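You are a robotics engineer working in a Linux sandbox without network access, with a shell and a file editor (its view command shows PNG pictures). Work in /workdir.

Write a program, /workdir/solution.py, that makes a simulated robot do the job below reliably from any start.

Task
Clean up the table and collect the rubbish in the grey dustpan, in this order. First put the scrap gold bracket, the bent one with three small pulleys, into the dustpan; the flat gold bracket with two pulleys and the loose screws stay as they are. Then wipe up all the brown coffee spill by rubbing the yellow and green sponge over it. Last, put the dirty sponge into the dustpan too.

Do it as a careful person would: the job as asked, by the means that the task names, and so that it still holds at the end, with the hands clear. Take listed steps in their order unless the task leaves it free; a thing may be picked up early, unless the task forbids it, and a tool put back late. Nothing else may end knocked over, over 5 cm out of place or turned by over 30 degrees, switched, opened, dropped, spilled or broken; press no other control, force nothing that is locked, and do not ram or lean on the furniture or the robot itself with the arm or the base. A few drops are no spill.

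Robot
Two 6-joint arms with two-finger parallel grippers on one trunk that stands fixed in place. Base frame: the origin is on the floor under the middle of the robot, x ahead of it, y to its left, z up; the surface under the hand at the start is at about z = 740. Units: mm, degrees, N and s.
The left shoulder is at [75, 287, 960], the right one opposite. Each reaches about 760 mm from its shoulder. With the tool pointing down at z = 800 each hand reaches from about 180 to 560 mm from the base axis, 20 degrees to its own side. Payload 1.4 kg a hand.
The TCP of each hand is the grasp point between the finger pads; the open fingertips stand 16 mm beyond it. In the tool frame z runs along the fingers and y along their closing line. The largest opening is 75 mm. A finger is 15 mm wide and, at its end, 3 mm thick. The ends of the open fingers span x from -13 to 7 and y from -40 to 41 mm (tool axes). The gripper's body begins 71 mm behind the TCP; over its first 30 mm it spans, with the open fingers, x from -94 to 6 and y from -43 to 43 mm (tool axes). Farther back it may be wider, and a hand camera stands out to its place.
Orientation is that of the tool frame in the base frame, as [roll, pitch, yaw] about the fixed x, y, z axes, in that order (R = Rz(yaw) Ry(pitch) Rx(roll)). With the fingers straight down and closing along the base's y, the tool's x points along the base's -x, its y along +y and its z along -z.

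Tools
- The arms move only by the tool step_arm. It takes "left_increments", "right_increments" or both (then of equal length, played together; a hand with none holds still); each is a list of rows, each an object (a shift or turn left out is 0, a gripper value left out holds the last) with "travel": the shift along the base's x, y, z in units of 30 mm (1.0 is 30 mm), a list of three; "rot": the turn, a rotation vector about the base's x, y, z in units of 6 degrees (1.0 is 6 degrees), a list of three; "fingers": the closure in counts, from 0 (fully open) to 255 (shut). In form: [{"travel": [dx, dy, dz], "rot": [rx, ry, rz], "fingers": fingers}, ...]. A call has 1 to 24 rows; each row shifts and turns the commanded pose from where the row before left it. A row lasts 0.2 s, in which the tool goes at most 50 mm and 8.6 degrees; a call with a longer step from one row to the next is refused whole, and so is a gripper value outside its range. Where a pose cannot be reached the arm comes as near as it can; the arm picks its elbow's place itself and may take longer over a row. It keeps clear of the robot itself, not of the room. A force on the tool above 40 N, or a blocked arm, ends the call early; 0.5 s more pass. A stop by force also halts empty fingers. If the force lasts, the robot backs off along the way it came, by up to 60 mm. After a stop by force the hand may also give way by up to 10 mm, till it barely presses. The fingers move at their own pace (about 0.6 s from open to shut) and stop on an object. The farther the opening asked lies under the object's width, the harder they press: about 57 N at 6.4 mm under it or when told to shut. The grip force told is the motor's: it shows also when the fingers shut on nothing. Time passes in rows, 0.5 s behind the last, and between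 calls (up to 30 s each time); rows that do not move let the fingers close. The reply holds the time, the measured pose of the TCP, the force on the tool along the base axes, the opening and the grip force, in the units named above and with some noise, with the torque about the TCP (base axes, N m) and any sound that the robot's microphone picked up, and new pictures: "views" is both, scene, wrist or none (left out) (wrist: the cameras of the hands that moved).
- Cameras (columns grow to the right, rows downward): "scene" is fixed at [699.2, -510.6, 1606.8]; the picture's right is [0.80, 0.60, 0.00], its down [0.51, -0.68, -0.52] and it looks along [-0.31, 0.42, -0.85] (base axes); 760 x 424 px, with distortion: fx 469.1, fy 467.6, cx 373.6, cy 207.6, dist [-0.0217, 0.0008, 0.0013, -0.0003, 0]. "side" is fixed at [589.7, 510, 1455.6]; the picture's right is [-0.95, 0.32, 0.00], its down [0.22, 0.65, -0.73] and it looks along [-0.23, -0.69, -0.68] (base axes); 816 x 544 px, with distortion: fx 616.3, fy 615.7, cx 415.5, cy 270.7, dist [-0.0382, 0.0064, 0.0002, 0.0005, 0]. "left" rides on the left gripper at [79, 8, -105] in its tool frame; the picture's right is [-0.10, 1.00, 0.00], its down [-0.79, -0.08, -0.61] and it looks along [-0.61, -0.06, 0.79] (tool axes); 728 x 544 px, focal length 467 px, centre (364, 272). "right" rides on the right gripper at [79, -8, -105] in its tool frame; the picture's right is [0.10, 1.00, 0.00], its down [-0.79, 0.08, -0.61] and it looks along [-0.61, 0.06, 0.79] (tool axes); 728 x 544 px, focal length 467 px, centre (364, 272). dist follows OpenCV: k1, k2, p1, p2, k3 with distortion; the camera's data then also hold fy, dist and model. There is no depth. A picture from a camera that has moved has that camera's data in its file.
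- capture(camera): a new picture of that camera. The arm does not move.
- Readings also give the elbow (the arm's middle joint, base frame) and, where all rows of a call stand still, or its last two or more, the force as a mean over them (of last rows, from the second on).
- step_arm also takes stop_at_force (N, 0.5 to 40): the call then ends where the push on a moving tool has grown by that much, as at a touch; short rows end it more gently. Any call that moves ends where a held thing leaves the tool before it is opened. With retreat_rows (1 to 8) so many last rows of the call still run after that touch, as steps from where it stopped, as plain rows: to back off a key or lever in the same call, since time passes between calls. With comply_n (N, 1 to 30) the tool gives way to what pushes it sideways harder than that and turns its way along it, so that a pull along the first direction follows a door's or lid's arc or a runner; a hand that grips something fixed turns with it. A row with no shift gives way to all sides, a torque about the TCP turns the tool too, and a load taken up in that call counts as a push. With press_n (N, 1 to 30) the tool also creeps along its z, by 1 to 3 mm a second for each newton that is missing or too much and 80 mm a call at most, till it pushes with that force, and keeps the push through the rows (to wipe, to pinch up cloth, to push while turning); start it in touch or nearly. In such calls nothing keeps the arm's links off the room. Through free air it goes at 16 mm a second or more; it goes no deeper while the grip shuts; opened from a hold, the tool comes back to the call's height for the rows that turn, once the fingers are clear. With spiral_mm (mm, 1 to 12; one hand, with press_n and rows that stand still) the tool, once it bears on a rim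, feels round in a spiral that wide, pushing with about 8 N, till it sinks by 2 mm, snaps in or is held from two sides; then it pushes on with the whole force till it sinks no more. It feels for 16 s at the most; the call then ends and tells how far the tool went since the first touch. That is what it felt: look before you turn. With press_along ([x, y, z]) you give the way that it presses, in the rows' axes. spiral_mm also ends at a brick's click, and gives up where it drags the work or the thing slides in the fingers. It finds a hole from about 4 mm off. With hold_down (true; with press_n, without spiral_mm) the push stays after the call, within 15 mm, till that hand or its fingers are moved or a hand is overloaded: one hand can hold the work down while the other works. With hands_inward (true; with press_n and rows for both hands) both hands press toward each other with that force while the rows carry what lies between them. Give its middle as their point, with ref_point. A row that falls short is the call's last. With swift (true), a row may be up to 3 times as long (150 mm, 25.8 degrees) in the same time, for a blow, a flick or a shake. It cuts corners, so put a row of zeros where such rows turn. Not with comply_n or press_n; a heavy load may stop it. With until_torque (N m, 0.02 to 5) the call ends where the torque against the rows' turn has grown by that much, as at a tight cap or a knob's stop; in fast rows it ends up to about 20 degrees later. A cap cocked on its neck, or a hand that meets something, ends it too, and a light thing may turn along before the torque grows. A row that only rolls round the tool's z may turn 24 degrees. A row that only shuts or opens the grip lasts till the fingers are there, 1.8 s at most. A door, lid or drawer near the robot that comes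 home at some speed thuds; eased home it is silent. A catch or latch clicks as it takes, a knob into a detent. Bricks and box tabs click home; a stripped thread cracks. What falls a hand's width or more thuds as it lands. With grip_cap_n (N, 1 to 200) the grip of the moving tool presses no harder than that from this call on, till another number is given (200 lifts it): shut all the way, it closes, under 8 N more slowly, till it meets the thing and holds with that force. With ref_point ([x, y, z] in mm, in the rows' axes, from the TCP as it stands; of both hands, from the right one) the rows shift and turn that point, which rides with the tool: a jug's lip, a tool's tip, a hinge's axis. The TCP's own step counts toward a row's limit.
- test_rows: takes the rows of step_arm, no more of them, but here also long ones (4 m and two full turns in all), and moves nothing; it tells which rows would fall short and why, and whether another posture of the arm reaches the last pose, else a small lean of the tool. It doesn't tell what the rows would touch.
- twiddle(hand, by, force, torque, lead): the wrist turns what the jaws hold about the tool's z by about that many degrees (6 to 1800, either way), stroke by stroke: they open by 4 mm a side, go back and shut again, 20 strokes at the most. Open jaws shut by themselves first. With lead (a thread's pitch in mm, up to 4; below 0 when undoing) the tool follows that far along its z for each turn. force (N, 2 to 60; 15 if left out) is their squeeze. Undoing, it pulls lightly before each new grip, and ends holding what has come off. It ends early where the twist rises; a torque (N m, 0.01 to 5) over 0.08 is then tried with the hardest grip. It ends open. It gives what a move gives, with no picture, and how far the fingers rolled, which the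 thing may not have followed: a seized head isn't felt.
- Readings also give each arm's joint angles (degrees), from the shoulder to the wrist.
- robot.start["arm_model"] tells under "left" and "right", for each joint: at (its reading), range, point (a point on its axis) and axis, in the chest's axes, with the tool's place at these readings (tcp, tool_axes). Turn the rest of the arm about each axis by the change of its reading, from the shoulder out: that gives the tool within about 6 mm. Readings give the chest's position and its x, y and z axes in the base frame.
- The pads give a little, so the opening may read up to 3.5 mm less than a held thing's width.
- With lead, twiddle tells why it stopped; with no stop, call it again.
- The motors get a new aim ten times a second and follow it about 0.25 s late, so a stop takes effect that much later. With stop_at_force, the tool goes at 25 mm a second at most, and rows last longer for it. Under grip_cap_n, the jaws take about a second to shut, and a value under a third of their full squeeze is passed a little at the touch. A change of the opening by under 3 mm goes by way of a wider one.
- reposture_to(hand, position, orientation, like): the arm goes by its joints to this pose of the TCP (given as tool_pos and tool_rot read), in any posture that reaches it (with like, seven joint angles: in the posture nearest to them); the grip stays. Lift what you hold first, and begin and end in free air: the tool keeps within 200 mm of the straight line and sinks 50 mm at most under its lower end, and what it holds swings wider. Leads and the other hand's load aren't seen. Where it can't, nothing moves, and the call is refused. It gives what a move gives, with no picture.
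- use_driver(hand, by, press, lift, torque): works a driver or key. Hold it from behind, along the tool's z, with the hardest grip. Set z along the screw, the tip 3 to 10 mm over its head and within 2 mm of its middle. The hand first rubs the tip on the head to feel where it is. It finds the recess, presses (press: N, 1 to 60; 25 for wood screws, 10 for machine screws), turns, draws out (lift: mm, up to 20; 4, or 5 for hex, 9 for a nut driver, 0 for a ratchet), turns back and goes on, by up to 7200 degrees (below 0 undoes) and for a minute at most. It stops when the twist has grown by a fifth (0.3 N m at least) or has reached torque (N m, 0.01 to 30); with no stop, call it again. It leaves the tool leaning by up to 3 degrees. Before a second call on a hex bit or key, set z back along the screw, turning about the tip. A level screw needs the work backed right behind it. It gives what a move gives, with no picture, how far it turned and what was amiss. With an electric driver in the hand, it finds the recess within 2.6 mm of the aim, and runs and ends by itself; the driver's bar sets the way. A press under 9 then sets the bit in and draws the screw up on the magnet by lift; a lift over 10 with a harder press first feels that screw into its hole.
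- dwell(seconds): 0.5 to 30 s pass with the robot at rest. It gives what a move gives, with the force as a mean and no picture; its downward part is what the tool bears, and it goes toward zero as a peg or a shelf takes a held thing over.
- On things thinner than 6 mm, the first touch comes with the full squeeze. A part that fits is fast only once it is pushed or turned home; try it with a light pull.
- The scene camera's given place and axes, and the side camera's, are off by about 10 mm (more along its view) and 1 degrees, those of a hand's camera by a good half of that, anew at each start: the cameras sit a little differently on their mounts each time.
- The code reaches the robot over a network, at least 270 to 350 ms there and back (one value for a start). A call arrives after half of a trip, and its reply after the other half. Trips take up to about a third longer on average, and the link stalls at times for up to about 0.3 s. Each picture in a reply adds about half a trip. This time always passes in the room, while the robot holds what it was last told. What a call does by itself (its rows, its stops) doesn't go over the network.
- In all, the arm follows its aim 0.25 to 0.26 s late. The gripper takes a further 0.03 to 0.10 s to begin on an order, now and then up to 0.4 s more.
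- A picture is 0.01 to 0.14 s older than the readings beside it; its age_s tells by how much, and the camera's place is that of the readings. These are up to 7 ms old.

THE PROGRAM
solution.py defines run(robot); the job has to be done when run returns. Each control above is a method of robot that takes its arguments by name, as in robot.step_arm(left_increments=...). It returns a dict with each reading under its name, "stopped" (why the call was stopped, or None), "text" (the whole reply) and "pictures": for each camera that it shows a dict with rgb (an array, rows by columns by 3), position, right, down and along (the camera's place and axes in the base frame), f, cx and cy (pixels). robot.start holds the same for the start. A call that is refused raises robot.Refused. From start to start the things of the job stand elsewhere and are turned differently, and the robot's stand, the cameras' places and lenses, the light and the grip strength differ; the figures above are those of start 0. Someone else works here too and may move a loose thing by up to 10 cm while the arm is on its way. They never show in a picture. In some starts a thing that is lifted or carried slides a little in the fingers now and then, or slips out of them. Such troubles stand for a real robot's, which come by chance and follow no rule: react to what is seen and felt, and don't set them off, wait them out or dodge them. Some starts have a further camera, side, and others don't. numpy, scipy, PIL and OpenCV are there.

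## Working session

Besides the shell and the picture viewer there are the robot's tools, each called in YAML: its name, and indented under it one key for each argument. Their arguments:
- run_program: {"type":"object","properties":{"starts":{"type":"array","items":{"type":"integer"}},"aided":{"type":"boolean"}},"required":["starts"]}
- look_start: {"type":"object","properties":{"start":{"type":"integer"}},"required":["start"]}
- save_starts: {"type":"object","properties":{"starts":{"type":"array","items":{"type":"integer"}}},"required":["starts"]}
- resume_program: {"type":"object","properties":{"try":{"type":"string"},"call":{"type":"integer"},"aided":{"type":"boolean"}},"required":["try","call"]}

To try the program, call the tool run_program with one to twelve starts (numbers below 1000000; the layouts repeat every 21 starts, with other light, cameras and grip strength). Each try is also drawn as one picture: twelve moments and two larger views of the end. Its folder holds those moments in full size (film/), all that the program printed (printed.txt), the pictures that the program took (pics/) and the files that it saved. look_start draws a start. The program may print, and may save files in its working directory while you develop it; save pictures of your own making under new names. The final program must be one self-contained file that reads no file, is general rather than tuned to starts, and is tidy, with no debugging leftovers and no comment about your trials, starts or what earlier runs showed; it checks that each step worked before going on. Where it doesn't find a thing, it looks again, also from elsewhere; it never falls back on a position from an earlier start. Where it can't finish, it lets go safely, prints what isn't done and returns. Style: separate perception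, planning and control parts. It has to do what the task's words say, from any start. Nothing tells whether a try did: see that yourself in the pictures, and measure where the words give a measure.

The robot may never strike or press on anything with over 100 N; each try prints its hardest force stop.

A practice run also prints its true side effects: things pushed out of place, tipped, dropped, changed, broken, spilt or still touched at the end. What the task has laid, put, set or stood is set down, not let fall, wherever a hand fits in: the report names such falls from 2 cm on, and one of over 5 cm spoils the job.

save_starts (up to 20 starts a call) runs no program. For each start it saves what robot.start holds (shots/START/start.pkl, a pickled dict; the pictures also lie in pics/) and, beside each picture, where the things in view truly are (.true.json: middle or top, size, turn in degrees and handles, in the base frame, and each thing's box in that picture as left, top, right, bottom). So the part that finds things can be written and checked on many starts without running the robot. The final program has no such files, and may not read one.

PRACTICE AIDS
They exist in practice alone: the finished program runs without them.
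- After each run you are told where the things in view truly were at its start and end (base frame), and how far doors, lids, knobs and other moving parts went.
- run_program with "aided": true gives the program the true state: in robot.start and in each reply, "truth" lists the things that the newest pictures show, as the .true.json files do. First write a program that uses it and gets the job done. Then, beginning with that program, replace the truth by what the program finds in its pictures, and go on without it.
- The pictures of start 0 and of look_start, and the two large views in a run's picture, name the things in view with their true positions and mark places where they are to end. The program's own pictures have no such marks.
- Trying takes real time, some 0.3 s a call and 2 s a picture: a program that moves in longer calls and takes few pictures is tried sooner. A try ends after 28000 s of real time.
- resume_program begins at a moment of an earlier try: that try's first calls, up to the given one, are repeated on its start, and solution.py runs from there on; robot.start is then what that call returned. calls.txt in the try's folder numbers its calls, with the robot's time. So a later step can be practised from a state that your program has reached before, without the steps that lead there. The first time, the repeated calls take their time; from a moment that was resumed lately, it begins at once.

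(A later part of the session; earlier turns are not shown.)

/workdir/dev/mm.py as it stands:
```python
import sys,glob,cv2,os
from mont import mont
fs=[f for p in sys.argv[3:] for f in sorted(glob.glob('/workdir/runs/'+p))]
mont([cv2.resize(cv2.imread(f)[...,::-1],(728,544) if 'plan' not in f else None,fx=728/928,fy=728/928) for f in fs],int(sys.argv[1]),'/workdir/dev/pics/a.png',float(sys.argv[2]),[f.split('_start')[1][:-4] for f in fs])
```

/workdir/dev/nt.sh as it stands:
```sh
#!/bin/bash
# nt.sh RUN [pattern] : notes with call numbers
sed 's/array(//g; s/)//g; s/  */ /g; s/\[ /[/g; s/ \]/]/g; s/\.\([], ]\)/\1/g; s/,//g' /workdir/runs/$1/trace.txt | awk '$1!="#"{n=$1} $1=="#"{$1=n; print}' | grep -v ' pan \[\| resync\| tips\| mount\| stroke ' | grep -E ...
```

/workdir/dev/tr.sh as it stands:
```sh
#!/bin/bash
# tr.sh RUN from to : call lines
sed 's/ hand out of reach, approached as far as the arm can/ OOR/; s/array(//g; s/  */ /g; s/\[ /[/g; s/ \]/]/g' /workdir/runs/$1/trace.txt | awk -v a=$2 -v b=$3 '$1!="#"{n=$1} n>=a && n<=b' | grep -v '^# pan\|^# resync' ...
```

run_program:
  starts: [1000,1001,1002,1003,1004,1005,1006,1007,1008,1009,1012,1016]

```text
start 1000: the program ran to its end; ended at 389 s after 230 calls; force stops 0; side effects: none; picture: runs/052_start1000/film.png
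truly, at the start (base frame, mm): three pulley bracket middle [604.0, -140.0, 753.0], turned 94.0 degrees; dustpan middle [445.0, -232.0, 772.0], turned -90.0 degrees; sponge middle [428.0, 301.0, 756.0]; dial cord pulley middle [620.0, 122.0, 749.0], turned to -0.0 degrees (shut 0.0, open 360.0); two pulley bracket middle [629.0, 110.0, 746.0], turned -90.0 degrees; dial cord pulley middle [613.0, -142.0, 756.0], turned to -0.0 degrees (shut 0.0, open 360.0)
truly, at the end (base frame, mm): three pulley bracket middle [392.0, -262.0, 757.0], turned -137.0 degrees; dustpan middle [445.0, -232.0, 772.0], turned -90.0 degrees; sponge middle [484.0, -271.0, 760.0]; dial cord pulley middle [389.0, -254.0, 760.0], turned to 418.5 degrees (shut 0.0, open 360.0); dial cord pulley middle [397.0, -260.0, 751.0], turned to 1.4 degrees (shut 0.0, open 360.0); dial cord pulley middle [409.0, -249.0, 748.0], turned to -1.6 degrees (shut 0.0, open 360.0); cross screwdriver middle [605.0, 360.0, 755.0], turned -82.0 degrees; sorting tray middle [628.0, -335.0, 750.0], turned -90.0 degrees
truly, parts that move: dial cord pulley turns from 0 (shut) to 360 (open) degrees: -0 at the start, -0 to -0 on the way, -0 at the end; dial cord pulley turns from 0 (shut) to 360 (open) degrees: -0 at the start, -0 to -0 on the way, -0 at the end; dial cord pulley turns from 0 (shut) to 360 (open) degrees: 0 at the start, 0 to 0 on the way, 0 at the end; dial cord pulley turns from 0 (shut) to 360 (open) degrees: -0 at the start, -0 to -0 on the way, -0 at the end; dial cord pulley turns from 0 (shut) to 360 (open) degrees: -0 at the start, -0 to 418.5 on the way, 418.5 at the end; dial cord pulley turns from 0 (shut) to 360 (open) degrees: -0 at the start, -0 to -0 on the way, -0 at the end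; dial cord pulley turns from 0 (shut) to 360 (open) degrees: 0.1 at the start, 0.1 to 0.1 on the way, 0.1 at the end; dial cord pulley turns from 0 (shut) to 360 (open) degrees: 2.9 at the start, 2.9 to 2.9 on the way, 2.9 at the end
TROUBLE the fingers missed the bracket
PAN DOUBT
Done: the bracket and the sponge lie in the dustpan and the coffee is wiped up.

start 1001: the program ran to its end; ended at 348 s after 200 calls; force stops 0; side effects: none; picture: runs/052_start1001/film.png
truly, at the start (base frame, mm): three pulley bracket middle [614.0, -187.0, 753.0], turned -80.0 degrees; dustpan middle [445.0, -282.0, 772.0], turned -90.0 degrees; sponge middle [467.0, 212.0, 756.0]; dial cord pulley middle [605.0, -186.0, 756.0], turned to -0.0 degrees (shut 0.0, open 360.0); dial cord pulley middle [612.0, -166.0, 744.0], turned to 0.0 degrees (shut 0.0, open 360.0); 8 mm pan head screw middle [606.0, 3.0, 746.0], turned 52.0 degrees; sorting tray middle [628.0, -385.0, 750.0], turned -90.0 degrees; 12.2 mm crowned washer middle [607.0, 2.0, 743.0], turned -19.0 degrees; dial cord pulley middle [620.0, 72.0, 749.0], turned to -0.0 degrees (shut 0.0, open 360.0)
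truly, at the end (base frame, mm): three pulley bracket middle [391.0, -326.0, 757.0], turned 114.0 degrees; dustpan middle [452.0, -282.0, 772.0], turned -90.0 degrees; sponge middle [490.0, -326.0, 760.0]; dial cord pulley middle [399.0, -325.0, 760.0], turned to 5.1 degrees (shut 0.0, open 360.0); dial cord pulley middle [398.0, -347.0, 748.0], turned to -0.0 degrees (shut 0.0, open 360.0); parts scale tare button middle [414.0, 595.0, 759.0], slid to -0.0 (shut 0.0, open 2.0); cross screwdriver middle [605.0, 310.0, 755.0], turned -82.0 degrees; sorting tray middle [628.0, -385.0, 750.0], turned -90.0 degrees; parts scale middle [500.0, 650.0, 749.0], turned -90.0 degrees
truly, parts that move: dial cord pulley turns from 0 (shut) to 360 (open) degrees: -0 at the start, -0 to -0 on the way, -0 at the end; dial cord pulley turns from 0 (shut) to 360 (open) degrees: 0 at the start, 0 to 0 on the way, 0 at the end; dial cord pulley turns from 0 (shut) to 360 (open) degrees: -0 at the start, -0 to -0 on the way, -0 at the end; dial cord pulley turns from 0 (shut) to 360 (open) degrees: -0 at the start, -0 to -0 on the way, -0 at the end; dial cord pulley turns from 0 (shut) to 360 (open) degrees: -0 at the start, -0 to -0 on the way, -0 at the end; parts scale tare button slides from 0 (shut) to 2 (open) mm: -0 at the start, -0 to -0 on the way, -0 at the end; dial cord pulley turns from 0 (shut) to 360 (open) degrees: -0 at the start, -0 to -0 on the way, -0 at the end; dial cord pulley turns from 0 (shut) to 360 (open) degrees: 2.5 at the start, 2.5 to 2.5 on the way, 2.5 at the end
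Done: the bracket and the sponge lie in the dustpan and the coffee is wiped up.

start 1002: the program ran to its end; ended at 337 s after 194 calls; force stops 0; side effects: none; picture: runs/052_start1002/film.png
truly, at the start (base frame, mm): three pulley bracket middle [568.0, -143.0, 753.0], turned -123.0 degrees; dustpan middle [373.0, -339.0, 772.0], turned 98.0 degrees; sponge middle [480.0, 141.0, 756.0]; dial cord pulley middle [563.0, -136.0, 756.0], turned to -0.0 degrees (shut 0.0, open 360.0); 8 mm pan head screw middle [556.0, 53.0, 746.0], turned 52.0 degrees; 12.2 mm crowned washer middle [557.0, 52.0, 743.0], turned -19.0 degrees; dial cord pulley middle [570.0, 122.0, 749.0], turned to -0.0 degrees (shut 0.0, open 360.0); dial cord pulley middle [581.0, -126.0, 744.0], turned to 0.0 degrees (shut 0.0, open 360.0); 13 mm flat washer middle [573.0, 29.0, 740.0], turned -39.0 degrees; two pulley bracket middle [579.0, 110.0, 746.0], turned -90.0 degrees; dial pointer carriage middle [588.0, 79.0, 747.0], turned -86.0 degrees; dial cord pulley middle [599.0, 101.0, 749.0], turned to -0.0 degrees (shut 0.0, open 360.0); sorting tray middle [578.0, -335.0, 750.0], turned -90.0 degrees; snapped dial cord middle [597.0, -46.0, 751.0]; 12.8 mm crowned washer middle [611.0, 48.0, 740.0], turned -73.0 degrees; 12.8 mm crowned washer middle [614.0, -4.0, 740.0], turned -56.0 degrees
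truly, at the end (base frame, mm): three pulley bracket middle [415.0, -290.0, 757.0], turned -170.0 degrees; dustpan middle [374.0, -339.0, 772.0], turned 98.0 degrees; sponge middle [325.0, -303.0, 760.0]; dial cord pulley middle [417.0, -281.0, 760.0], turned to 8.4 degrees (shut 0.0, open 360.0); dial cord pulley middle [421.0, -290.0, 751.0], turned to 0.1 degrees (shut 0.0, open 360.0); dial cord pulley middle [437.0, -288.0, 748.0], turned to 0.0 degrees (shut 0.0, open 360.0); cross screwdriver middle [555.0, 360.0, 755.0], turned -82.0 degrees; sorting tray middle [578.0, -335.0, 750.0], turned -90.0 degrees; parts scale tare button middle [364.0, 645.0, 759.0], slid to -0.0 (shut 0.0, open 2.0); pliers middle [622.0, 403.0, 748.0], turned 105.0 degrees; dial cord pulley middle [570.0, 122.0, 749.0], turned to -0.0 degrees (shut 0.0, open 360.0); receiver power button middle [652.0, 455.0, 790.0], slid to -0.0 (shut 0.0, open 2.0); two pulley bracket middle [579.0, 110.0, 746.0], turned -90.0 degrees; receiver band knob middle [688.0, 346.0, 790.0], turned to 0.0 degrees (shut 0.0, open 120.0); 7 mm pan head screw middle [549.0, 53.0, 742.0], turned 179.0 degrees; dial cord pulley middle [599.0, 101.0, 749.0], turned to -0.0 degrees (shut 0.0, open 360.0)
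truly, parts that move: dial cord pulley turns from 0 (shut) to 360 (open) degrees: -0 at the start, -0 to -0 on the way, -0 at the end; dial cord pulley turns from 0 (shut) to 360 (open) degrees: -0 at the start, -0 to -0 on the way, -0 at the end; dial cord pulley turns from 0 (shut) to 360 (open) degrees: 0 at the start, 0 to 0 on the way, 0 at the end; dial cord pulley turns from 0 (shut) to 360 (open) degrees: -0 at the start, -0 to -0 on the way, -0 at the end; dial cord pulley turns from 0 (shut) to 360 (open) degrees: -0 at the start, -0 to -0 on the way, -0 at the end; parts scale tare button slides from 0 (shut) to 2 (open) mm: -0 at the start, -0 to -0 on the way, -0 at the end; receiver power button slides from 0 (shut) to 2 (open) mm: -0 at the start, -0 to -0 on the way, -0 at the end; dial cord pulley turns from 0 (shut) to 360 (open) degrees: -0 at the start, -0 to -0 on the way, -0 at the end
Done: the bracket and the sponge lie in the dustpan and the coffee is wiped up.

start 1003: the program ran to its end; ended at 338 s after 191 calls; force stops 0; side effects: none; picture: runs/052_start1003/film.png
truly, at the start (base frame, mm): three pulley bracket middle [615.0, -150.0, 753.0], turned 36.0 degrees; dustpan middle [445.0, -232.0, 772.0], turned -90.0 degrees; sponge middle [450.0, 152.0, 756.0]; dial cord pulley middle [597.0, -161.0, 744.0], turned to 0.0 degrees (shut 0.0, open 360.0); dial cord pulley middle [610.0, -152.0, 747.0], turned to -0.0 degrees (shut 0.0, open 360.0); dial cord pulley middle [617.0, -159.0, 756.0], turned to -0.0 degrees (shut 0.0, open 360.0); 8 mm pan head screw middle [606.0, 53.0, 746.0], turned 52.0 degrees; 12.2 mm crowned washer middle [607.0, 52.0, 743.0], turned -19.0 degrees; dial cord pulley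 middle [620.0, 122.0, 749.0], turned to -0.0 degrees (shut 0.0, open 360.0); snapped dial cord middle [647.0, -46.0, 751.0]; 13 mm flat washer middle [623.0, 29.0, 740.0], turned -39.0 degrees; sorting tray middle [628.0, -335.0, 750.0], turned -90.0 degrees; two pulley bracket middle [629.0, 110.0, 746.0], turned -90.0 degrees; split washer middle [629.0, -16.0, 740.0], turned -28.0 degrees
truly, at the end (base frame, mm): three pulley bracket middle [383.0, -267.0, 757.0], turned -71.0 degrees; dustpan middle [445.0, -232.0, 772.0], turned -90.0 degrees; sponge middle [467.0, -272.0, 760.0]; dial cord pulley middle [374.0, -266.0, 760.0], turned to 66.6 degrees (shut 0.0, open 360.0); dial cord pulley middle [383.0, -261.0, 751.0], turned to -0.1 degrees (shut 0.0, open 360.0); dial cord pulley middle [378.0, -246.0, 748.0], turned to -0.9 degrees (shut 0.0, open 360.0); cross screwdriver middle [605.0, 360.0, 755.0], turned -82.0 degrees; sorting tray middle [628.0, -335.0, 750.0], turned -90.0 degrees
truly, parts that move: dial cord pulley turns from 0 (shut) to 360 (open) degrees: 0 at the start, 0 to 0 on the way, 0 at the end; dial cord pulley turns from 0 (shut) to 360 (open) degrees: -0 at the start, -0 to -0 on the way, -0 at the end; dial cord pulley turns from 0 (shut) to 360 (open) degrees: -0 at the start, -0 to -0 on the way, -0 at the end; dial cord pulley turns from 0 (shut) to 360 (open) degrees: -0 at the start, -0 to -0 on the way, -0 at the end; dial cord pulley turns from 0 (shut) to 360 (open) degrees: 0 at the start, 0 to 66.6 on the way, 66.6 at the end; dial cord pulley turns from 0 (shut) to 360 (open) degrees: 17.9 at the start, 17.9 to 23.1 on the way, 23.1 at the end; dial cord pulley turns from 0 (shut) to 360 (open) degrees: -0 at the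 start, -0 to -0 on the way, -0 at the end; dial cord pulley turns from 0 (shut) to 360 (open) degrees: -0 at the start, -0 to -0 on the way, -0 at the end
Done: the bracket and the sponge lie in the dustpan and the coffee is wiped up.

start 1004: the program ran to its end; ended at 351 s after 191 calls; force stops 0; side effects: none; picture: runs/052_start1004/film.png
truly, at the start (base frame, mm): three pulley bracket middle [621.0, -182.0, 753.0], turned 11.0 degrees; dustpan middle [445.0, -232.0, 772.0], turned -90.0 degrees; sponge middle [380.0, 150.0, 756.0]; 8 mm pan head screw middle [606.0, 53.0, 746.0], turned 52.0 degrees; dial cord pulley middle [620.0, 122.0, 749.0], turned to -0.0 degrees (shut 0.0, open 360.0); two pulley bracket middle [630.0, 110.0, 746.0], turned -90.0 degrees; dial pointer carriage middle [638.0, 79.0, 747.0], turned -86.0 degrees; dial cord pulley middle [650.0, 101.0, 749.0], turned to -0.0 degrees (shut 0.0, open 360.0); 12.8 mm crowned washer middle [661.0, 48.0, 740.0], turned -73.0 degrees; snapped dial cord middle [647.0, -46.0, 751.0]; 12.8 mm crowned washer middle [664.0, -4.0, 740.0], turned -56.0 degrees
truly, at the end (base frame, mm): three pulley bracket middle [499.0, -268.0, 757.0], turned 85.0 degrees; dustpan middle [444.0, -232.0, 772.0], turned -90.0 degrees; sponge middle [406.0, -269.0, 760.0]; dial cord pulley middle [495.0, -290.0, 748.0], turned to -0.6 degrees (shut 0.0, open 360.0); dial cord pulley middle [507.0, -272.0, 760.0], turned to 60.9 degrees (shut 0.0, open 360.0); cross screwdriver middle [605.0, 360.0, 755.0], turned -82.0 degrees; sorting tray middle [628.0, -335.0, 750.0], turned -90.0 degrees; parts scale tare button middle [414.0, 645.0, 759.0], slid to -0.0 (shut 0.0, open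 2.0); dial cord pulley middle [620.0, 122.0, 749.0], turned to -0.0 degrees (shut 0.0, open 360.0)
truly, parts that move: dial cord pulley turns from 0 (shut) to 360 (open) degrees: -0 at the start, -0 to -0 on the way, -0 at the end; dial cord pulley turns from 0 (shut) to 360 (open) degrees: -0 at the start, -0 to -0 on the way, -0 at the end; dial cord pulley turns from 0 (shut) to 360 (open) degrees: 0 at the start, 0 to 0 on the way, 0 at the end; dial cord pulley turns from 0 (shut) to 360 (open) degrees: -0 at the start, -0 to -0 on the way, -0 at the end; dial cord pulley turns from 0 (shut) to 360 (open) degrees: -0 at the start, -0 to -0 on the way, -0 at the end; parts scale tare button slides from 0 (shut) to 2 (open) mm: -0 at the start, -0 to -0 on the way, -0 at the end; dial cord pulley turns from 0 (shut) to 360 (open) degrees: -0 at the start, -0 to -0 on the way, -0 at the end; dial cord pulley turns from 0 (shut) to 360 (open) degrees: 13.8 at the start, 13.8 to 13.8 on the way, 13.8 at the end
Done: the bracket and the sponge lie in the dustpan and the coffee is wiped up.

start 1005: the program ran to its end; ended at 327 s after 191 calls; force stops 0; side effects: none; picture: runs/052_start1005/film.png
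truly, at the start (base frame, mm): three pulley bracket middle [693.0, -156.0, 753.0], turned -35.0 degrees; dustpan middle [445.0, -232.0, 772.0], turned -90.0 degrees; sponge middle [374.0, 170.0, 756.0]; snapped dial cord middle [647.0, -46.0, 751.0]; dial cord pulley middle [620.0, 122.0, 749.0], turned to -0.0 degrees (shut 0.0, open 360.0)
truly, at the end (base frame, mm): three pulley bracket middle [398.0, -262.0, 757.0], turned 44.0 degrees; dustpan middle [450.0, -230.0, 772.0], turned -90.0 degrees; sponge middle [491.0, -280.0, 760.0]; dial cord pulley middle [401.0, -270.0, 760.0], turned to -89.2 degrees (shut 0.0, open 360.0); dial cord pulley middle [381.0, -276.0, 748.0], turned to 2.2 degrees (shut 0.0, open 360.0); dial cord pulley middle [393.0, -265.0, 751.0], turned to -0.2 degrees (shut 0.0, open 360.0); cross screwdriver middle [605.0, 360.0, 755.0], turned -82.0 degrees; parts scale tare button middle [414.0, 645.0, 759.0], slid to -0.0 (shut 0.0, open 2.0); sorting tray middle [628.0, -335.0, 750.0], turned -90.0 degrees; dial cord pulley middle [620.0, 122.0, 749.0], turned to -0.0 degrees (shut 0.0, open 360.0)
truly, parts that move: dial cord pulley turns from 0 (shut) to 360 (open) degrees: -0 at the start, -0 to -0 on the way, -0 at the end; dial cord pulley turns from 0 (shut) to 360 (open) degrees: -0 at the start, -0 to -0 on the way, -0 at the end; dial cord pulley turns from 0 (shut) to 360 (open) degrees: -0 at the start, -0 to -0 on the way, -0 at the end; dial cord pulley turns from 0 (shut) to 360 (open) degrees: 0 at the start, 0 to 0 on the way, 0 at the end; dial cord pulley turns from 0 (shut) to 360 (open) degrees: -0 at the start, -0 to -0 on the way, -0 at the end; parts scale tare button slides from 0 (shut) to 2 (open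) mm: -0 at the start, -0 to -0 on the way, -0 at the end; dial cord pulley turns from 0 (shut) to 360 (open) degrees: -0 at the start, -0 to -0 on the way, -0 at the end; dial cord pulley turns from 0 (shut) to 360 (open) degrees: -0.8 at the start, -0.8 to -0.8 on the way, -0.8 at the end
Done: the bracket and the sponge lie in the dustpan and the coffee is wiped up.

start 1006: the program ran to its end; ended at 303 s after 167 calls; force stops 0; side effects: none; picture: runs/052_start1006/film.png
truly, at the start (base frame, mm): three pulley bracket middle [602.0, -179.0, 753.0], turned 77.0 degrees; dustpan middle [395.0, -232.0, 772.0], turned -90.0 degrees; sponge middle [346.0, 137.0, 756.0]; 7 mm pan head screw middle [548.0, 28.0, 742.0], turned -36.0 degrees; 5 mm pan head screw middle [549.0, 40.0, 742.0], turned 68.0 degrees; 8 mm pan head screw middle [556.0, 53.0, 746.0], turned 52.0 degrees; 7 mm pan head screw middle [554.0, 36.0, 742.0], turned 114.0 degrees; 12.2 mm crowned washer middle [557.0, 52.0, 743.0], turned -19.0 degrees; 6 mm pan head screw middle [562.0, 29.0, 742.0], turned -112.0 degrees; 6 mm pan head screw middle [567.0, 31.0, 742.0], turned 79.0 degrees; dial cord pulley middle [570.0, 122.0, 749.0], turned to -0.0 degrees (shut 0.0, open 360.0); 5 mm pan head screw middle [572.0, 67.0, 742.0], turned 88.0 degrees; 6 mm pan head screw middle [573.0, 62.0, 742.0], turned 42.0 degrees; 13 mm flat washer middle [573.0, 29.0, 740.0], turned -39.0 degrees; two pulley bracket middle [580.0, 110.0, 746.0], turned -90.0 degrees; 7 mm pan head screw middle [577.0, -5.0, 742.0], turned 147.0 degrees
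truly, at the end (base frame, mm): three pulley bracket middle [334.0, -278.0, 757.0], turned 41.0 degrees; dustpan middle [403.0, -230.0, 772.0], turned -90.0 degrees; sponge middle [425.0, -279.0, 760.0]; dial cord pulley middle [337.0, -286.0, 760.0], turned to 48.5 degrees (shut 0.0, open 360.0); dial cord pulley middle [317.0, -291.0, 748.0], turned to 5.7 degrees (shut 0.0, open 360.0); dial cord pulley middle [329.0, -280.0, 751.0], turned to -0.1 degrees (shut 0.0, open 360.0); cross screwdriver middle [555.0, 360.0, 755.0], turned -82.0 degrees; sorting tray middle [578.0, -335.0, 750.0], turned -90.0 degrees; dial cord pulley middle [570.0, 122.0, 749.0], turned to -0.0 degrees (shut 0.0, open 360.0); two pulley bracket middle [580.0, 110.0, 746.0], turned -90.0 degrees; 5 mm pan head screw middle [554.0, 59.0, 742.0], turned -162.0 degrees; 7 mm pan head screw middle [549.0, 53.0, 742.0], turned 179.0 degrees; dial cord pulley middle [600.0, 101.0, 749.0], turned to -0.0 degrees (shut 0.0, open 360.0)
truly, parts that move: dial cord pulley turns from 0 (shut) to 360 (open) degrees: -0 at the start, -0 to 48.5 on the way, 48.5 at the end; dial cord pulley turns from 0 (shut) to 360 (open) degrees: 0 at the start, 0 to 0 on the way, 0 at the end; dial cord pulley turns from 0 (shut) to 360 (open) degrees: -0 at the start, -0 to -0 on the way, -0 at the end; dial cord pulley turns from 0 (shut) to 360 (open) degrees: -0 at the start, -0 to -0 on the way, -0 at the end; dial cord pulley turns from 0 (shut) to 360 (open) degrees: -0 at the start, -0 to -0 on the way, -0 at the end; dial cord pulley turns from 0 (shut) to 360 (open) degrees: 20.2 at the start, 20.2 to 21.4 on the way, 21.4 at the end; dial cord pulley turns from 0 (shut) to 360 (open) degrees: -0.1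 at the start, -0.1 to -0.1 on the way, -0.1 at the end; dial cord pulley turns from 0 (shut) to 360 (open) degrees: -0.2 at the start, -0.2 to -0.2 on the way, -0.2 at the end
Done: the bracket and the sponge lie in the dustpan and the coffee is wiped up.

start 1007: the program ran to its end; ended at 388 s after 220 calls; force stops 0; side effects: none; picture: runs/052_start1007/film.png
truly, at the start (base frame, mm): three pulley bracket middle [660.0, -177.0, 753.0], turned 29.0 degrees; dustpan middle [426.0, -257.0, 772.0], turned -83.0 degrees; sponge middle [484.0, 272.0, 756.0]; dial cord pulley middle [640.0, -186.0, 744.0], turned to 0.0 degrees (shut 0.0, open 360.0); dial cord pulley middle [654.0, -179.0, 747.0], turned to -0.0 degrees (shut 0.0, open 360.0); dial cord pulley middle [661.0, -186.0, 756.0], turned to -0.0 degrees (shut 0.0, open 360.0); snapped dial cord middle [647.0, -46.0, 751.0]; dial cord pulley middle [620.0, 122.0, 749.0], turned to -0.0 degrees (shut 0.0, open 360.0); two pulley bracket middle [630.0, 110.0, 746.0], turned -90.0 degrees
truly, at the end (base frame, mm): three pulley bracket middle [478.0, -286.0, 757.0], turned 69.0 degrees; dustpan middle [428.0, -257.0, 772.0], turned -83.0 degrees; sponge middle [391.0, -303.0, 760.0]; dial cord pulley middle [468.0, -305.0, 748.0], turned to -1.8 degrees (shut 0.0, open 360.0); dial cord pulley middle [485.0, -291.0, 760.0], turned to 293.9 degrees (shut 0.0, open 360.0); dial cord pulley middle [475.0, -290.0, 751.0], turned to -0.1 degrees (shut 0.0, open 360.0); cross screwdriver middle [605.0, 360.0, 755.0], turned -82.0 degrees; parts scale tare button middle [414.0, 645.0, 759.0], slid to -0.0 (shut 0.0, open 2.0); sorting tray middle [628.0, -335.0, 750.0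], turned -90.0 degrees
truly, parts that move: dial cord pulley turns from 0 (shut) to 360 (open) degrees: 0 at the start, 0 to 0 on the way, 0 at the end; dial cord pulley turns from 0 (shut) to 360 (open) degrees: -0 at the start, -0 to -0 on the way, -0 at the end; dial cord pulley turns from 0 (shut) to 360 (open) degrees: -0 at the start, -0 to -0 on the way, -0 at the end; dial cord pulley turns from 0 (shut) to 360 (open) degrees: -0 at the start, -0 to -0 on the way, -0 at the end; dial cord pulley turns from 0 (shut) to 360 (open) degrees: -0 at the start, -0 to -0 on the way, -0 at the end; dial cord pulley turns from 0 (shut) to 360 (open) degrees: -0 at the start, -0 to -0 on the way, -0 at the end; parts scale tare button slides from 0 (shut) to 2 (open) mm: -0 at the start, -0 to -0 on the way, -0 at the end; dial cord pulley turns from 0 (shut) to 360 (open) degrees: 271.3 at the start, 271.3 to 271.3 on the way, 271.3 at the end
TROUBLE the sponge is no longer where it was seen
Done: the bracket and the sponge lie in the dustpan and the coffee is wiped up.

start 1008: the program ran to its end; ended at 396 s after 222 calls; force stops 0; side effects: none; picture: runs/052_start1008/film.png
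truly, at the start (base frame, mm): three pulley bracket middle [679.0, -134.0, 753.0], turned -74.0 degrees; dustpan middle [445.0, -232.0, 772.0], turned -90.0 degrees; sponge middle [451.0, 140.0, 756.0]; sorting tray middle [628.0, -335.0, 750.0], turned -90.0 degrees; dial cord pulley middle [670.0, -133.0, 756.0], turned to -0.0 degrees (shut 0.0, open 360.0); dial cord pulley middle [620.0, 122.0, 749.0], turned to -0.0 degrees (shut 0.0, open 360.0); snapped dial cord middle [647.0, -46.0, 751.0]; dial cord pulley middle [679.0, -128.0, 747.0], turned to -0.0 degrees (shut 0.0, open 360.0); 13 mm flat washer middle [623.0, 29.0, 740.0], turned -39.0 degrees; dial cord pulley middle [674.0, -113.0, 744.0], turned to 0.0 degrees (shut 0.0, open 360.0); two pulley bracket middle [629.0, 110.0, 746.0], turned -90.0 degrees; dial pointer carriage middle [638.0, 79.0, 747.0], turned -86.0 degrees
truly, at the end (base frame, mm): three pulley bracket middle [495.0, -277.0, 757.0], turned -30.0 degrees; dustpan middle [445.0, -232.0, 772.0], turned -90.0 degrees; sponge middle [420.0, -273.0, 760.0]; dial cord pulley middle [489.0, -283.0, 760.0], turned to 1.0 degrees (shut 0.0, open 360.0); dial cord pulley middle [478.0, -265.0, 748.0], turned to -27.9 degrees (shut 0.0, open 360.0); dial cord pulley middle [491.0, -273.0, 751.0], turned to 0.8 degrees (shut 0.0, open 360.0); cross screwdriver middle [605.0, 360.0, 755.0], turned -82.0 degrees; parts scale tare button middle [414.0, 645.0, 759.0], slid to -0.0 (shut 0.0, open 2.0); sorting tray middle [628.0, -335.0, 750.0], turned -90.0 degrees
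truly, parts that move: dial cord pulley turns from 0 (shut) to 360 (open) degrees: -0 at the start, -0 to -0 on the way, -0 at the end; dial cord pulley turns from 0 (shut) to 360 (open) degrees: -0 at the start, -0 to -0 on the way, -0 at the end; dial cord pulley turns from 0 (shut) to 360 (open) degrees: -0 at the start, -0 to -0 on the way, -0 at the end; dial cord pulley turns from 0 (shut) to 360 (open) degrees: 0 at the start, 0 to 0 on the way, 0 at the end; dial cord pulley turns from 0 (shut) to 360 (open) degrees: -0 at the start, -0 to -0 on the way, -0 at the end; dial cord pulley turns from 0 (shut) to 360 (open) degrees: -0 at the start, -0 to -0 on the way, -0 at the end; parts scale tare button slides from 0 (shut) to 2 (open) mm: -0 at the start, -0 to -0 on the way, -0 at the end; dial cord pulley turns from 0 (shut) to 360 (open) degrees: 0.5 at the start, 0.5 to 0.5 on the way, 0.5 at the end
TROUBLE the sponge is no longer where it was seen
Done: the bracket and the sponge lie in the dustpan and the coffee is wiped up.

start 1009: the program ran to its end; ended at 341 s after 194 calls; force stops 0; side effects: none; picture: runs/052_start1009/film.png
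truly, at the start (base frame, mm): three pulley bracket middle [673.0, -182.0, 753.0], turned 127.0 degrees; dustpan middle [424.0, -361.0, 772.0], turned 92.0 degrees; sponge middle [360.0, 229.0, 756.0]; sorting tray middle [628.0, -335.0, 750.0], turned -90.0 degrees; dial cord pulley middle [681.0, -180.0, 756.0], turned to -0.0 degrees (shut 0.0, open 360.0); dial cord pulley middle [685.0, -200.0, 744.0], turned to 0.0 degrees (shut 0.0, open 360.0); snapped dial cord middle [647.0, -46.0, 751.0]; dial cord pulley middle [620.0, 122.0, 749.0], turned to -0.0 degrees (shut 0.0, open 360.0); 13 mm flat washer middle [623.0, 29.0, 740.0], turned -39.0 degrees; two pulley bracket middle [630.0, 110.0, 746.0], turned -90.0 degrees
truly, at the end (base frame, mm): three pulley bracket middle [493.0, -316.0, 757.0], turned 83.0 degrees; dustpan middle [425.0, -361.0, 772.0], turned 92.0 degrees; sponge middle [390.0, -314.0, 760.0]; dial cord pulley middle [501.0, -320.0, 760.0], turned to 0.4 degrees (shut 0.0, open 360.0); dial cord pulley middle [488.0, -337.0, 748.0], turned to -1.7 degrees (shut 0.0, open 360.0); cross screwdriver middle [605.0, 360.0, 755.0], turned -82.0 degrees; sorting tray middle [628.0, -335.0, 750.0], turned -90.0 degrees
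truly, parts that move: dial cord pulley turns from 0 (shut) to 360 (open) degrees: -0 at the start, -0 to -0 on the way, -0 at the end; dial cord pulley turns from 0 (shut) to 360 (open) degrees: 0 at the start, 0 to 0 on the way, 0 at the end; dial cord pulley turns from 0 (shut) to 360 (open) degrees: -0 at the start, -0 to -0 on the way, -0 at the end; dial cord pulley turns from 0 (shut) to 360 (open) degrees: -0 at the start, -0 to -0 on the way, -0 at the end; dial cord pulley turns from 0 (shut) to 360 (open) degrees: -0 at the start, -0 to -0 on the way, -0 at the end; dial cord pulley turns from 0 (shut) to 360 (open) degrees: -0 at the start, -0 to -0 on the way, -0 at the end; dial cord pulley turns from 0 (shut) to 360 (open) degrees: 0.4 at the start, 0.4 to 0.4 on the way, 0.4 at the end; dial cord pulley turns from 0 (shut) to 360 (open) degrees: 1.2 at the start, 1.2 to 1.2 on the way, 1.2 at the end
Done: the bracket and the sponge lie in the dustpan and the coffee is wiped up.

start 1012: the program ran to its end; ended at 330 s after 192 calls; force stops 0; side effects: none; picture: runs/052_start1012/film.png
truly, at the start (base frame, mm): three pulley bracket middle [671.0, -167.0, 753.0], turned 95.0 degrees; dustpan middle [425.0, -386.0, 772.0], turned 91.0 degrees; sponge middle [406.0, 97.0, 756.0]; 7 mm pan head screw middle [592.0, -23.0, 742.0], turned -39.0 degrees; 7 mm pan head screw middle [598.0, -22.0, 742.0], turned -36.0 degrees; 8 mm pan head screw middle [606.0, 3.0, 746.0], turned 52.0 degrees; 12.2 mm crowned washer middle [607.0, 2.0, 743.0], turned -19.0 degrees; 7 mm pan head screw middle [604.0, -14.0, 742.0], turned 114.0 degrees; 6 mm pan head screw middle [612.0, -21.0, 742.0], turned -112.0 degrees; 5 mm pan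 head screw middle [614.0, -1.0, 742.0], turned 130.0 degrees; sorting tray middle [628.0, -385.0, 750.0], turned -90.0 degrees; dial cord pulley middle [620.0, 72.0, 749.0], turned to -0.0 degrees (shut 0.0, open 360.0); 6 mm pan head screw middle [617.0, -19.0, 742.0], turned 79.0 degrees; 6 mm pan head screw middle [623.0, 12.0, 742.0], turned 42.0 degrees; snapped dial cord middle [647.0, -96.0, 751.0]; 13 mm flat washer middle [623.0, -21.0, 740.0], turned -39.0 degrees
truly, at the end (base frame, mm): three pulley bracket middle [489.0, -332.0, 757.0], turned 94.0 degrees; dustpan middle [425.0, -386.0, 772.0], turned 91.0 degrees; sponge middle [406.0, -337.0, 760.0]; dial cord pulley middle [497.0, -334.0, 760.0], turned to 0.1 degrees (shut 0.0, open 360.0); dial cord pulley middle [489.0, -354.0, 748.0], turned to -1.1 degrees (shut 0.0, open 360.0); cross screwdriver middle [605.0, 310.0, 755.0], turned -82.0 degrees; sorting tray middle [628.0, -385.0, 750.0], turned -90.0 degrees; parts scale middle [500.0, 650.0, 749.0], turned -90.0 degrees
truly, parts that move: dial cord pulley turns from 0 (shut) to 360 (open) degrees: -0 at the start, -0 to -0 on the way, -0 at the end; dial cord pulley turns from 0 (shut) to 360 (open) degrees: -0 at the start, -0 to -0 on the way, -0 at the end; dial cord pulley turns from 0 (shut) to 360 (open) degrees: -0 at the start, -0 to -0 on the way, -0 at the end; parts scale tare button slides from 0 (shut) to 2 (open) mm: -0 at the start, -0 to -0 on the way, -0 at the end; dial cord pulley turns from 0 (shut) to 360 (open) degrees: -0 at the start, -0 to -0 on the way, -0 at the end; dial cord pulley turns from 0 (shut) to 360 (open) degrees: -0 at the start, -0 to -0 on the way, -0 at the end; dial cord pulley turns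 from 0 (shut) to 360 (open) degrees: 0 at the start, 0 to 0 on the way, 0 at the end; dial cord pulley turns from 0 (shut) to 360 (open) degrees: -0.1 at the start, -0.1 to -0.1 on the way, -0.1 at the end
Done: the bracket and the sponge lie in the dustpan and the coffee is wiped up.

start 1016: the program ran to its end; ended at 344 s after 191 calls; force stops 0; side effects: none; picture: runs/052_start1016/film.png
truly, at the start (base frame, mm): three pulley bracket middle [677.0, -112.0, 753.0], turned -44.0 degrees; dustpan middle [445.0, -232.0, 772.0], turned -90.0 degrees; sponge middle [432.0, 188.0, 756.0]; dial cord pulley middle [620.0, 122.0, 749.0], turned to -0.0 degrees (shut 0.0, open 360.0); 13 mm flat washer middle [623.0, 29.0, 740.0], turned -39.0 degrees; two pulley bracket middle [630.0, 110.0, 746.0], turned -90.0 degrees; dial pointer carriage middle [638.0, 79.0, 747.0], turned -86.0 degrees
truly, at the end (base frame, mm): three pulley bracket middle [496.0, -268.0, 757.0], turned 34.0 degrees; dustpan middle [445.0, -232.0, 772.0], turned -90.0 degrees; sponge middle [400.0, -272.0, 760.0]; dial cord pulley middle [477.0, -278.0, 748.0], turned to 45.9 degrees (shut 0.0, open 360.0); dial cord pulley middle [498.0, -276.0, 760.0], turned to -0.2 degrees (shut 0.0, open 360.0); dial cord pulley middle [491.0, -270.0, 751.0], turned to -0.2 degrees (shut 0.0, open 360.0); cross screwdriver middle [605.0, 360.0, 755.0], turned -82.0 degrees; parts scale tare button middle [414.0, 645.0, 759.0], slid to -0.0 (shut 0.0, open 2.0); sorting tray middle [628.0, -335.0, 750.0], turned -90.0 degrees; pliers middle [672.0, 403.0, 748.0], turned 105.0 degrees; dial cord pulley middle [620.0, 122.0, 749.0], turned to -0.0 degrees (shut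 0.0, open 360.0)
truly, parts that move: dial cord pulley turns from 0 (shut) to 360 (open) degrees: -0 at the start, -0 to -0 on the way, -0 at the end; dial cord pulley turns from 0 (shut) to 360 (open) degrees: -0 at the start, -0 to -0 on the way, -0 at the end; dial cord pulley turns from 0 (shut) to 360 (open) degrees: -0 at the start, -0 to -0 on the way, -0 at the end; dial cord pulley turns from 0 (shut) to 360 (open) degrees: 1.7 at the start, 1.7 to 1.7 on the way, 1.7 at the end; dial cord pulley turns from 0 (shut) to 360 (open) degrees: 0 at the start, 0 to 0 on the way, 0 at the end; parts scale tare button slides from 0 (shut) to 2 (open) mm: -0 at the start, -0 to -0 on the way, -0 at the end; dial cord pulley turns from 0 (shut) to 360 (open) degrees: -0 at the start, -0 to -0 on the way, -0 at the end; dial cord pulley turns from 0 (shut) to 360 (open) degrees: 0 at the start, 0 to 0.1 on the way, 0.1 at the end
Done: the bracket and the sponge lie in the dustpan and the coffee is wiped up.
```

```bash
cd /workdir/dev; mkdir -p bak/v052; cp p?.py dbg.py bak/v052/; for s in 1000 1007 1008; do echo == $s; ./nt.sh 052_start$s . 125 | grep -B7 -A5 TROUBLE; done; for r in /workdir/runs/052*; do echo -n "$(grep 'rides' $r/trace.txt | cut -d' ' -f4- | tr '\n' ' ')|"; done
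```

```text
== 1000
44 bracket servo ([611.4 -128.6 749.9] 71 [60.2 31.3 27] True
44 offset [-8.6 1 -3.2] 7.52
52 touch 4.97 -3.86
53 bracket servo ([609 -128.1 753.6] 69 [60.2 31.3 27] True
53 offset [-2.1 0.8 0] -1.45
53 miss [-1.9 2.2 0]
60 rides 13022 -0.08
61 TROUBLE the fingers missed the bracket
61 bracket rough ([630.2 -140.8 753.5] -22 [55 28.1 27] True
64 bracket examine ([633.8 -140.1 753.5] 147 [55.5 30.9 27] True
64 PAN DOUBT
66 pan ([459.1 -221.7 740] 269 0 True
66 plan right bracket open 56.0 cost 18.53 at [628.7 -138.1 761.5] posture [17.6 25.5 -18.1 -48.8] zxy [-33.2 8 -30] thing ya
== 1007
70 sponge rough ([476.9 272.6 756] 56 True
75 sponge examine ([479.7 273.1 756] 54 True
75 plan left sponge open 75.0 cost 15.5 at [476.8 269 764.4] posture [-6.4 9.1 15.6 59.2] zxy [54.1 -0 -18] thing yaw 54.1 sl
79 sponge servo ([481.1 268.8 756] 55 True
79 offset [1.4 -4.3 0] 0.5
88 touch -2.1 0.0
89 sponge servo None
89 TROUBLE the sponge is no longer where it was seen
90 sponge rough ([474.5 262 756] 54 True
93 sponge examine ([476.2 266.8 756] 53 True
93 plan left sponge open 75.0 cost 22.12 at [474.1 262.9 766.4] posture [-4 -0 7.2 56.4] zxy [52.6 4 -6] thing yaw 52.57 slac
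97 sponge servo ([478 262.8 756] 53 True
97 offset [1.8 -4 0] -0.07
== 1008
73 sponge rough ([447.7 138.6 756] 26 True
77 sponge examine ([443.7 138.2 756] 26 True
77 plan left sponge open 75.0 cost 14.65 at [438.9 138 769.1] posture [-18.3 9.9 -1.5 44.8] zxy [25.9 -8 -6] thing yaw 25.91 
81 sponge servo ([447.7 137.1 756] 26 True
81 offset [4 -1.1 0] 0.14
91 touch -0.7 0.0
92 sponge servo None
92 TROUBLE the sponge is no longer where it was seen
93 sponge rough ([449.4 154.3 756] 21 False
97 sponge examine ([443.6 155.5 756] 202 True
97 plan left sponge open 75.0 cost 18.2 at [438.6 154.4 767.2] posture [-20.8 16 9.3 42] zxy [21.9 -4 -18] thing yaw 201.91 s
101 sponge servo ([446.7 155.5 756] 202 True
101 offset [3.1 -0 0] 0.21
-0.08 0.01 |-0.03 |0.01 |0.0 |-0.02 |0.04 |-0.08 |-0.03 |0.04 |-0.04 |-0.1 |-0.01 |
```

```bash
cd /workdir/dev; ./nt.sh 052_start1000 . 170 | sed -n 12,24p; ./tr.sh 052_start1000 53 56 150; ls ../runs/052_start1007/d0* | sed -n 9,14p;  python mm.py 4 0.55 '052_start1000/d00[134]*' '052_start1000/d005*' '052_start1007/d01[12]*' '052_start1008/d01[12]*'
```

```text
22 match 0.0 -0.0
22 pan ([458.4 -221.1 740] 269 0 True
22 bracket rough ([616.5 -125.3 753.5] -88 [52.9 25.8 27] True
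28 bracket examine ([621.2 -135 753.5] 76 [60.2 31.3 27] True
28 plan right bracket open 40.0 cost 16.15 at [613.3 -114.2 762.4] posture [19.9 21.4 7.5 57.4] zxy [76.5 -14 -18] thing yaw 76.45 slack 26.87
32 bracket servo ([620.9 -132.2 749.2] 77 [60.2 31.3 27] True
32 offset [-0.5 2.5 -3.9] 0.87
40 touch 4.98 -3.89
41 bracket servo ([622.3 -125 746.8] 63 [60.2 31.3 27] True
41 offset [-0.9 2.7 -1.7] -14.16
41 miss [12.3 -3.3 0]
44 bracket servo ([611.4 -128.6 749.9] 71 [60.2 31.3 27] True
44 offset [-8.6 1 -3.2] 7.52
53 r t 87.7 n 1 p [593.9 -109.9 764.6] e [-2.4 -2.5 10.5] [-0.1 0.7 0.2] f [-4.5 -2.4 5.3] w 40.2 0.4 sl 40 
# check bracket servo ([609. , -128.1, 753.6]), 69, [60.2, 31.3, 27.]), True)
# offset [-2.1 0.8 0.] -1.45
# miss [-1.9 2.2 0.]
54 r t 92.2 n 8 p [602.1 -105.2 761.] e [5.8 2.2 11.6] [0.4 -1.3 0.2] f [-3.7 -2.5 1.8] w 4.9 0.0 sl 40 
55 r t 94.0 n 4 p [601.5 -105.6 760.1] e [5.2 1.8 10.7] [0.3 -0.9 0.2] f [-6.6 -3.1 2.9] w 0.0 20.3 sl 40 
56 r t 96.3 n 4 p [616.6 -112.1 767.] e [20.3 -4.7 17.6] [-0.2 -4.3 -0.7] f [2.7 -0.4 0.2] w 39.8 0.0 sl 40 
../runs/052_start1007/d009_sponge_examine.jpg
../runs/052_start1007/d010_plan.jpg
../runs/052_start1007/d011_sponge_servo.jpg
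../runs/052_start1007/d012_sponge_servo.jpg
../runs/052_start1007/d013_sponge_examine.jpg
../runs/052_start1007/d014_plan.jpg
```

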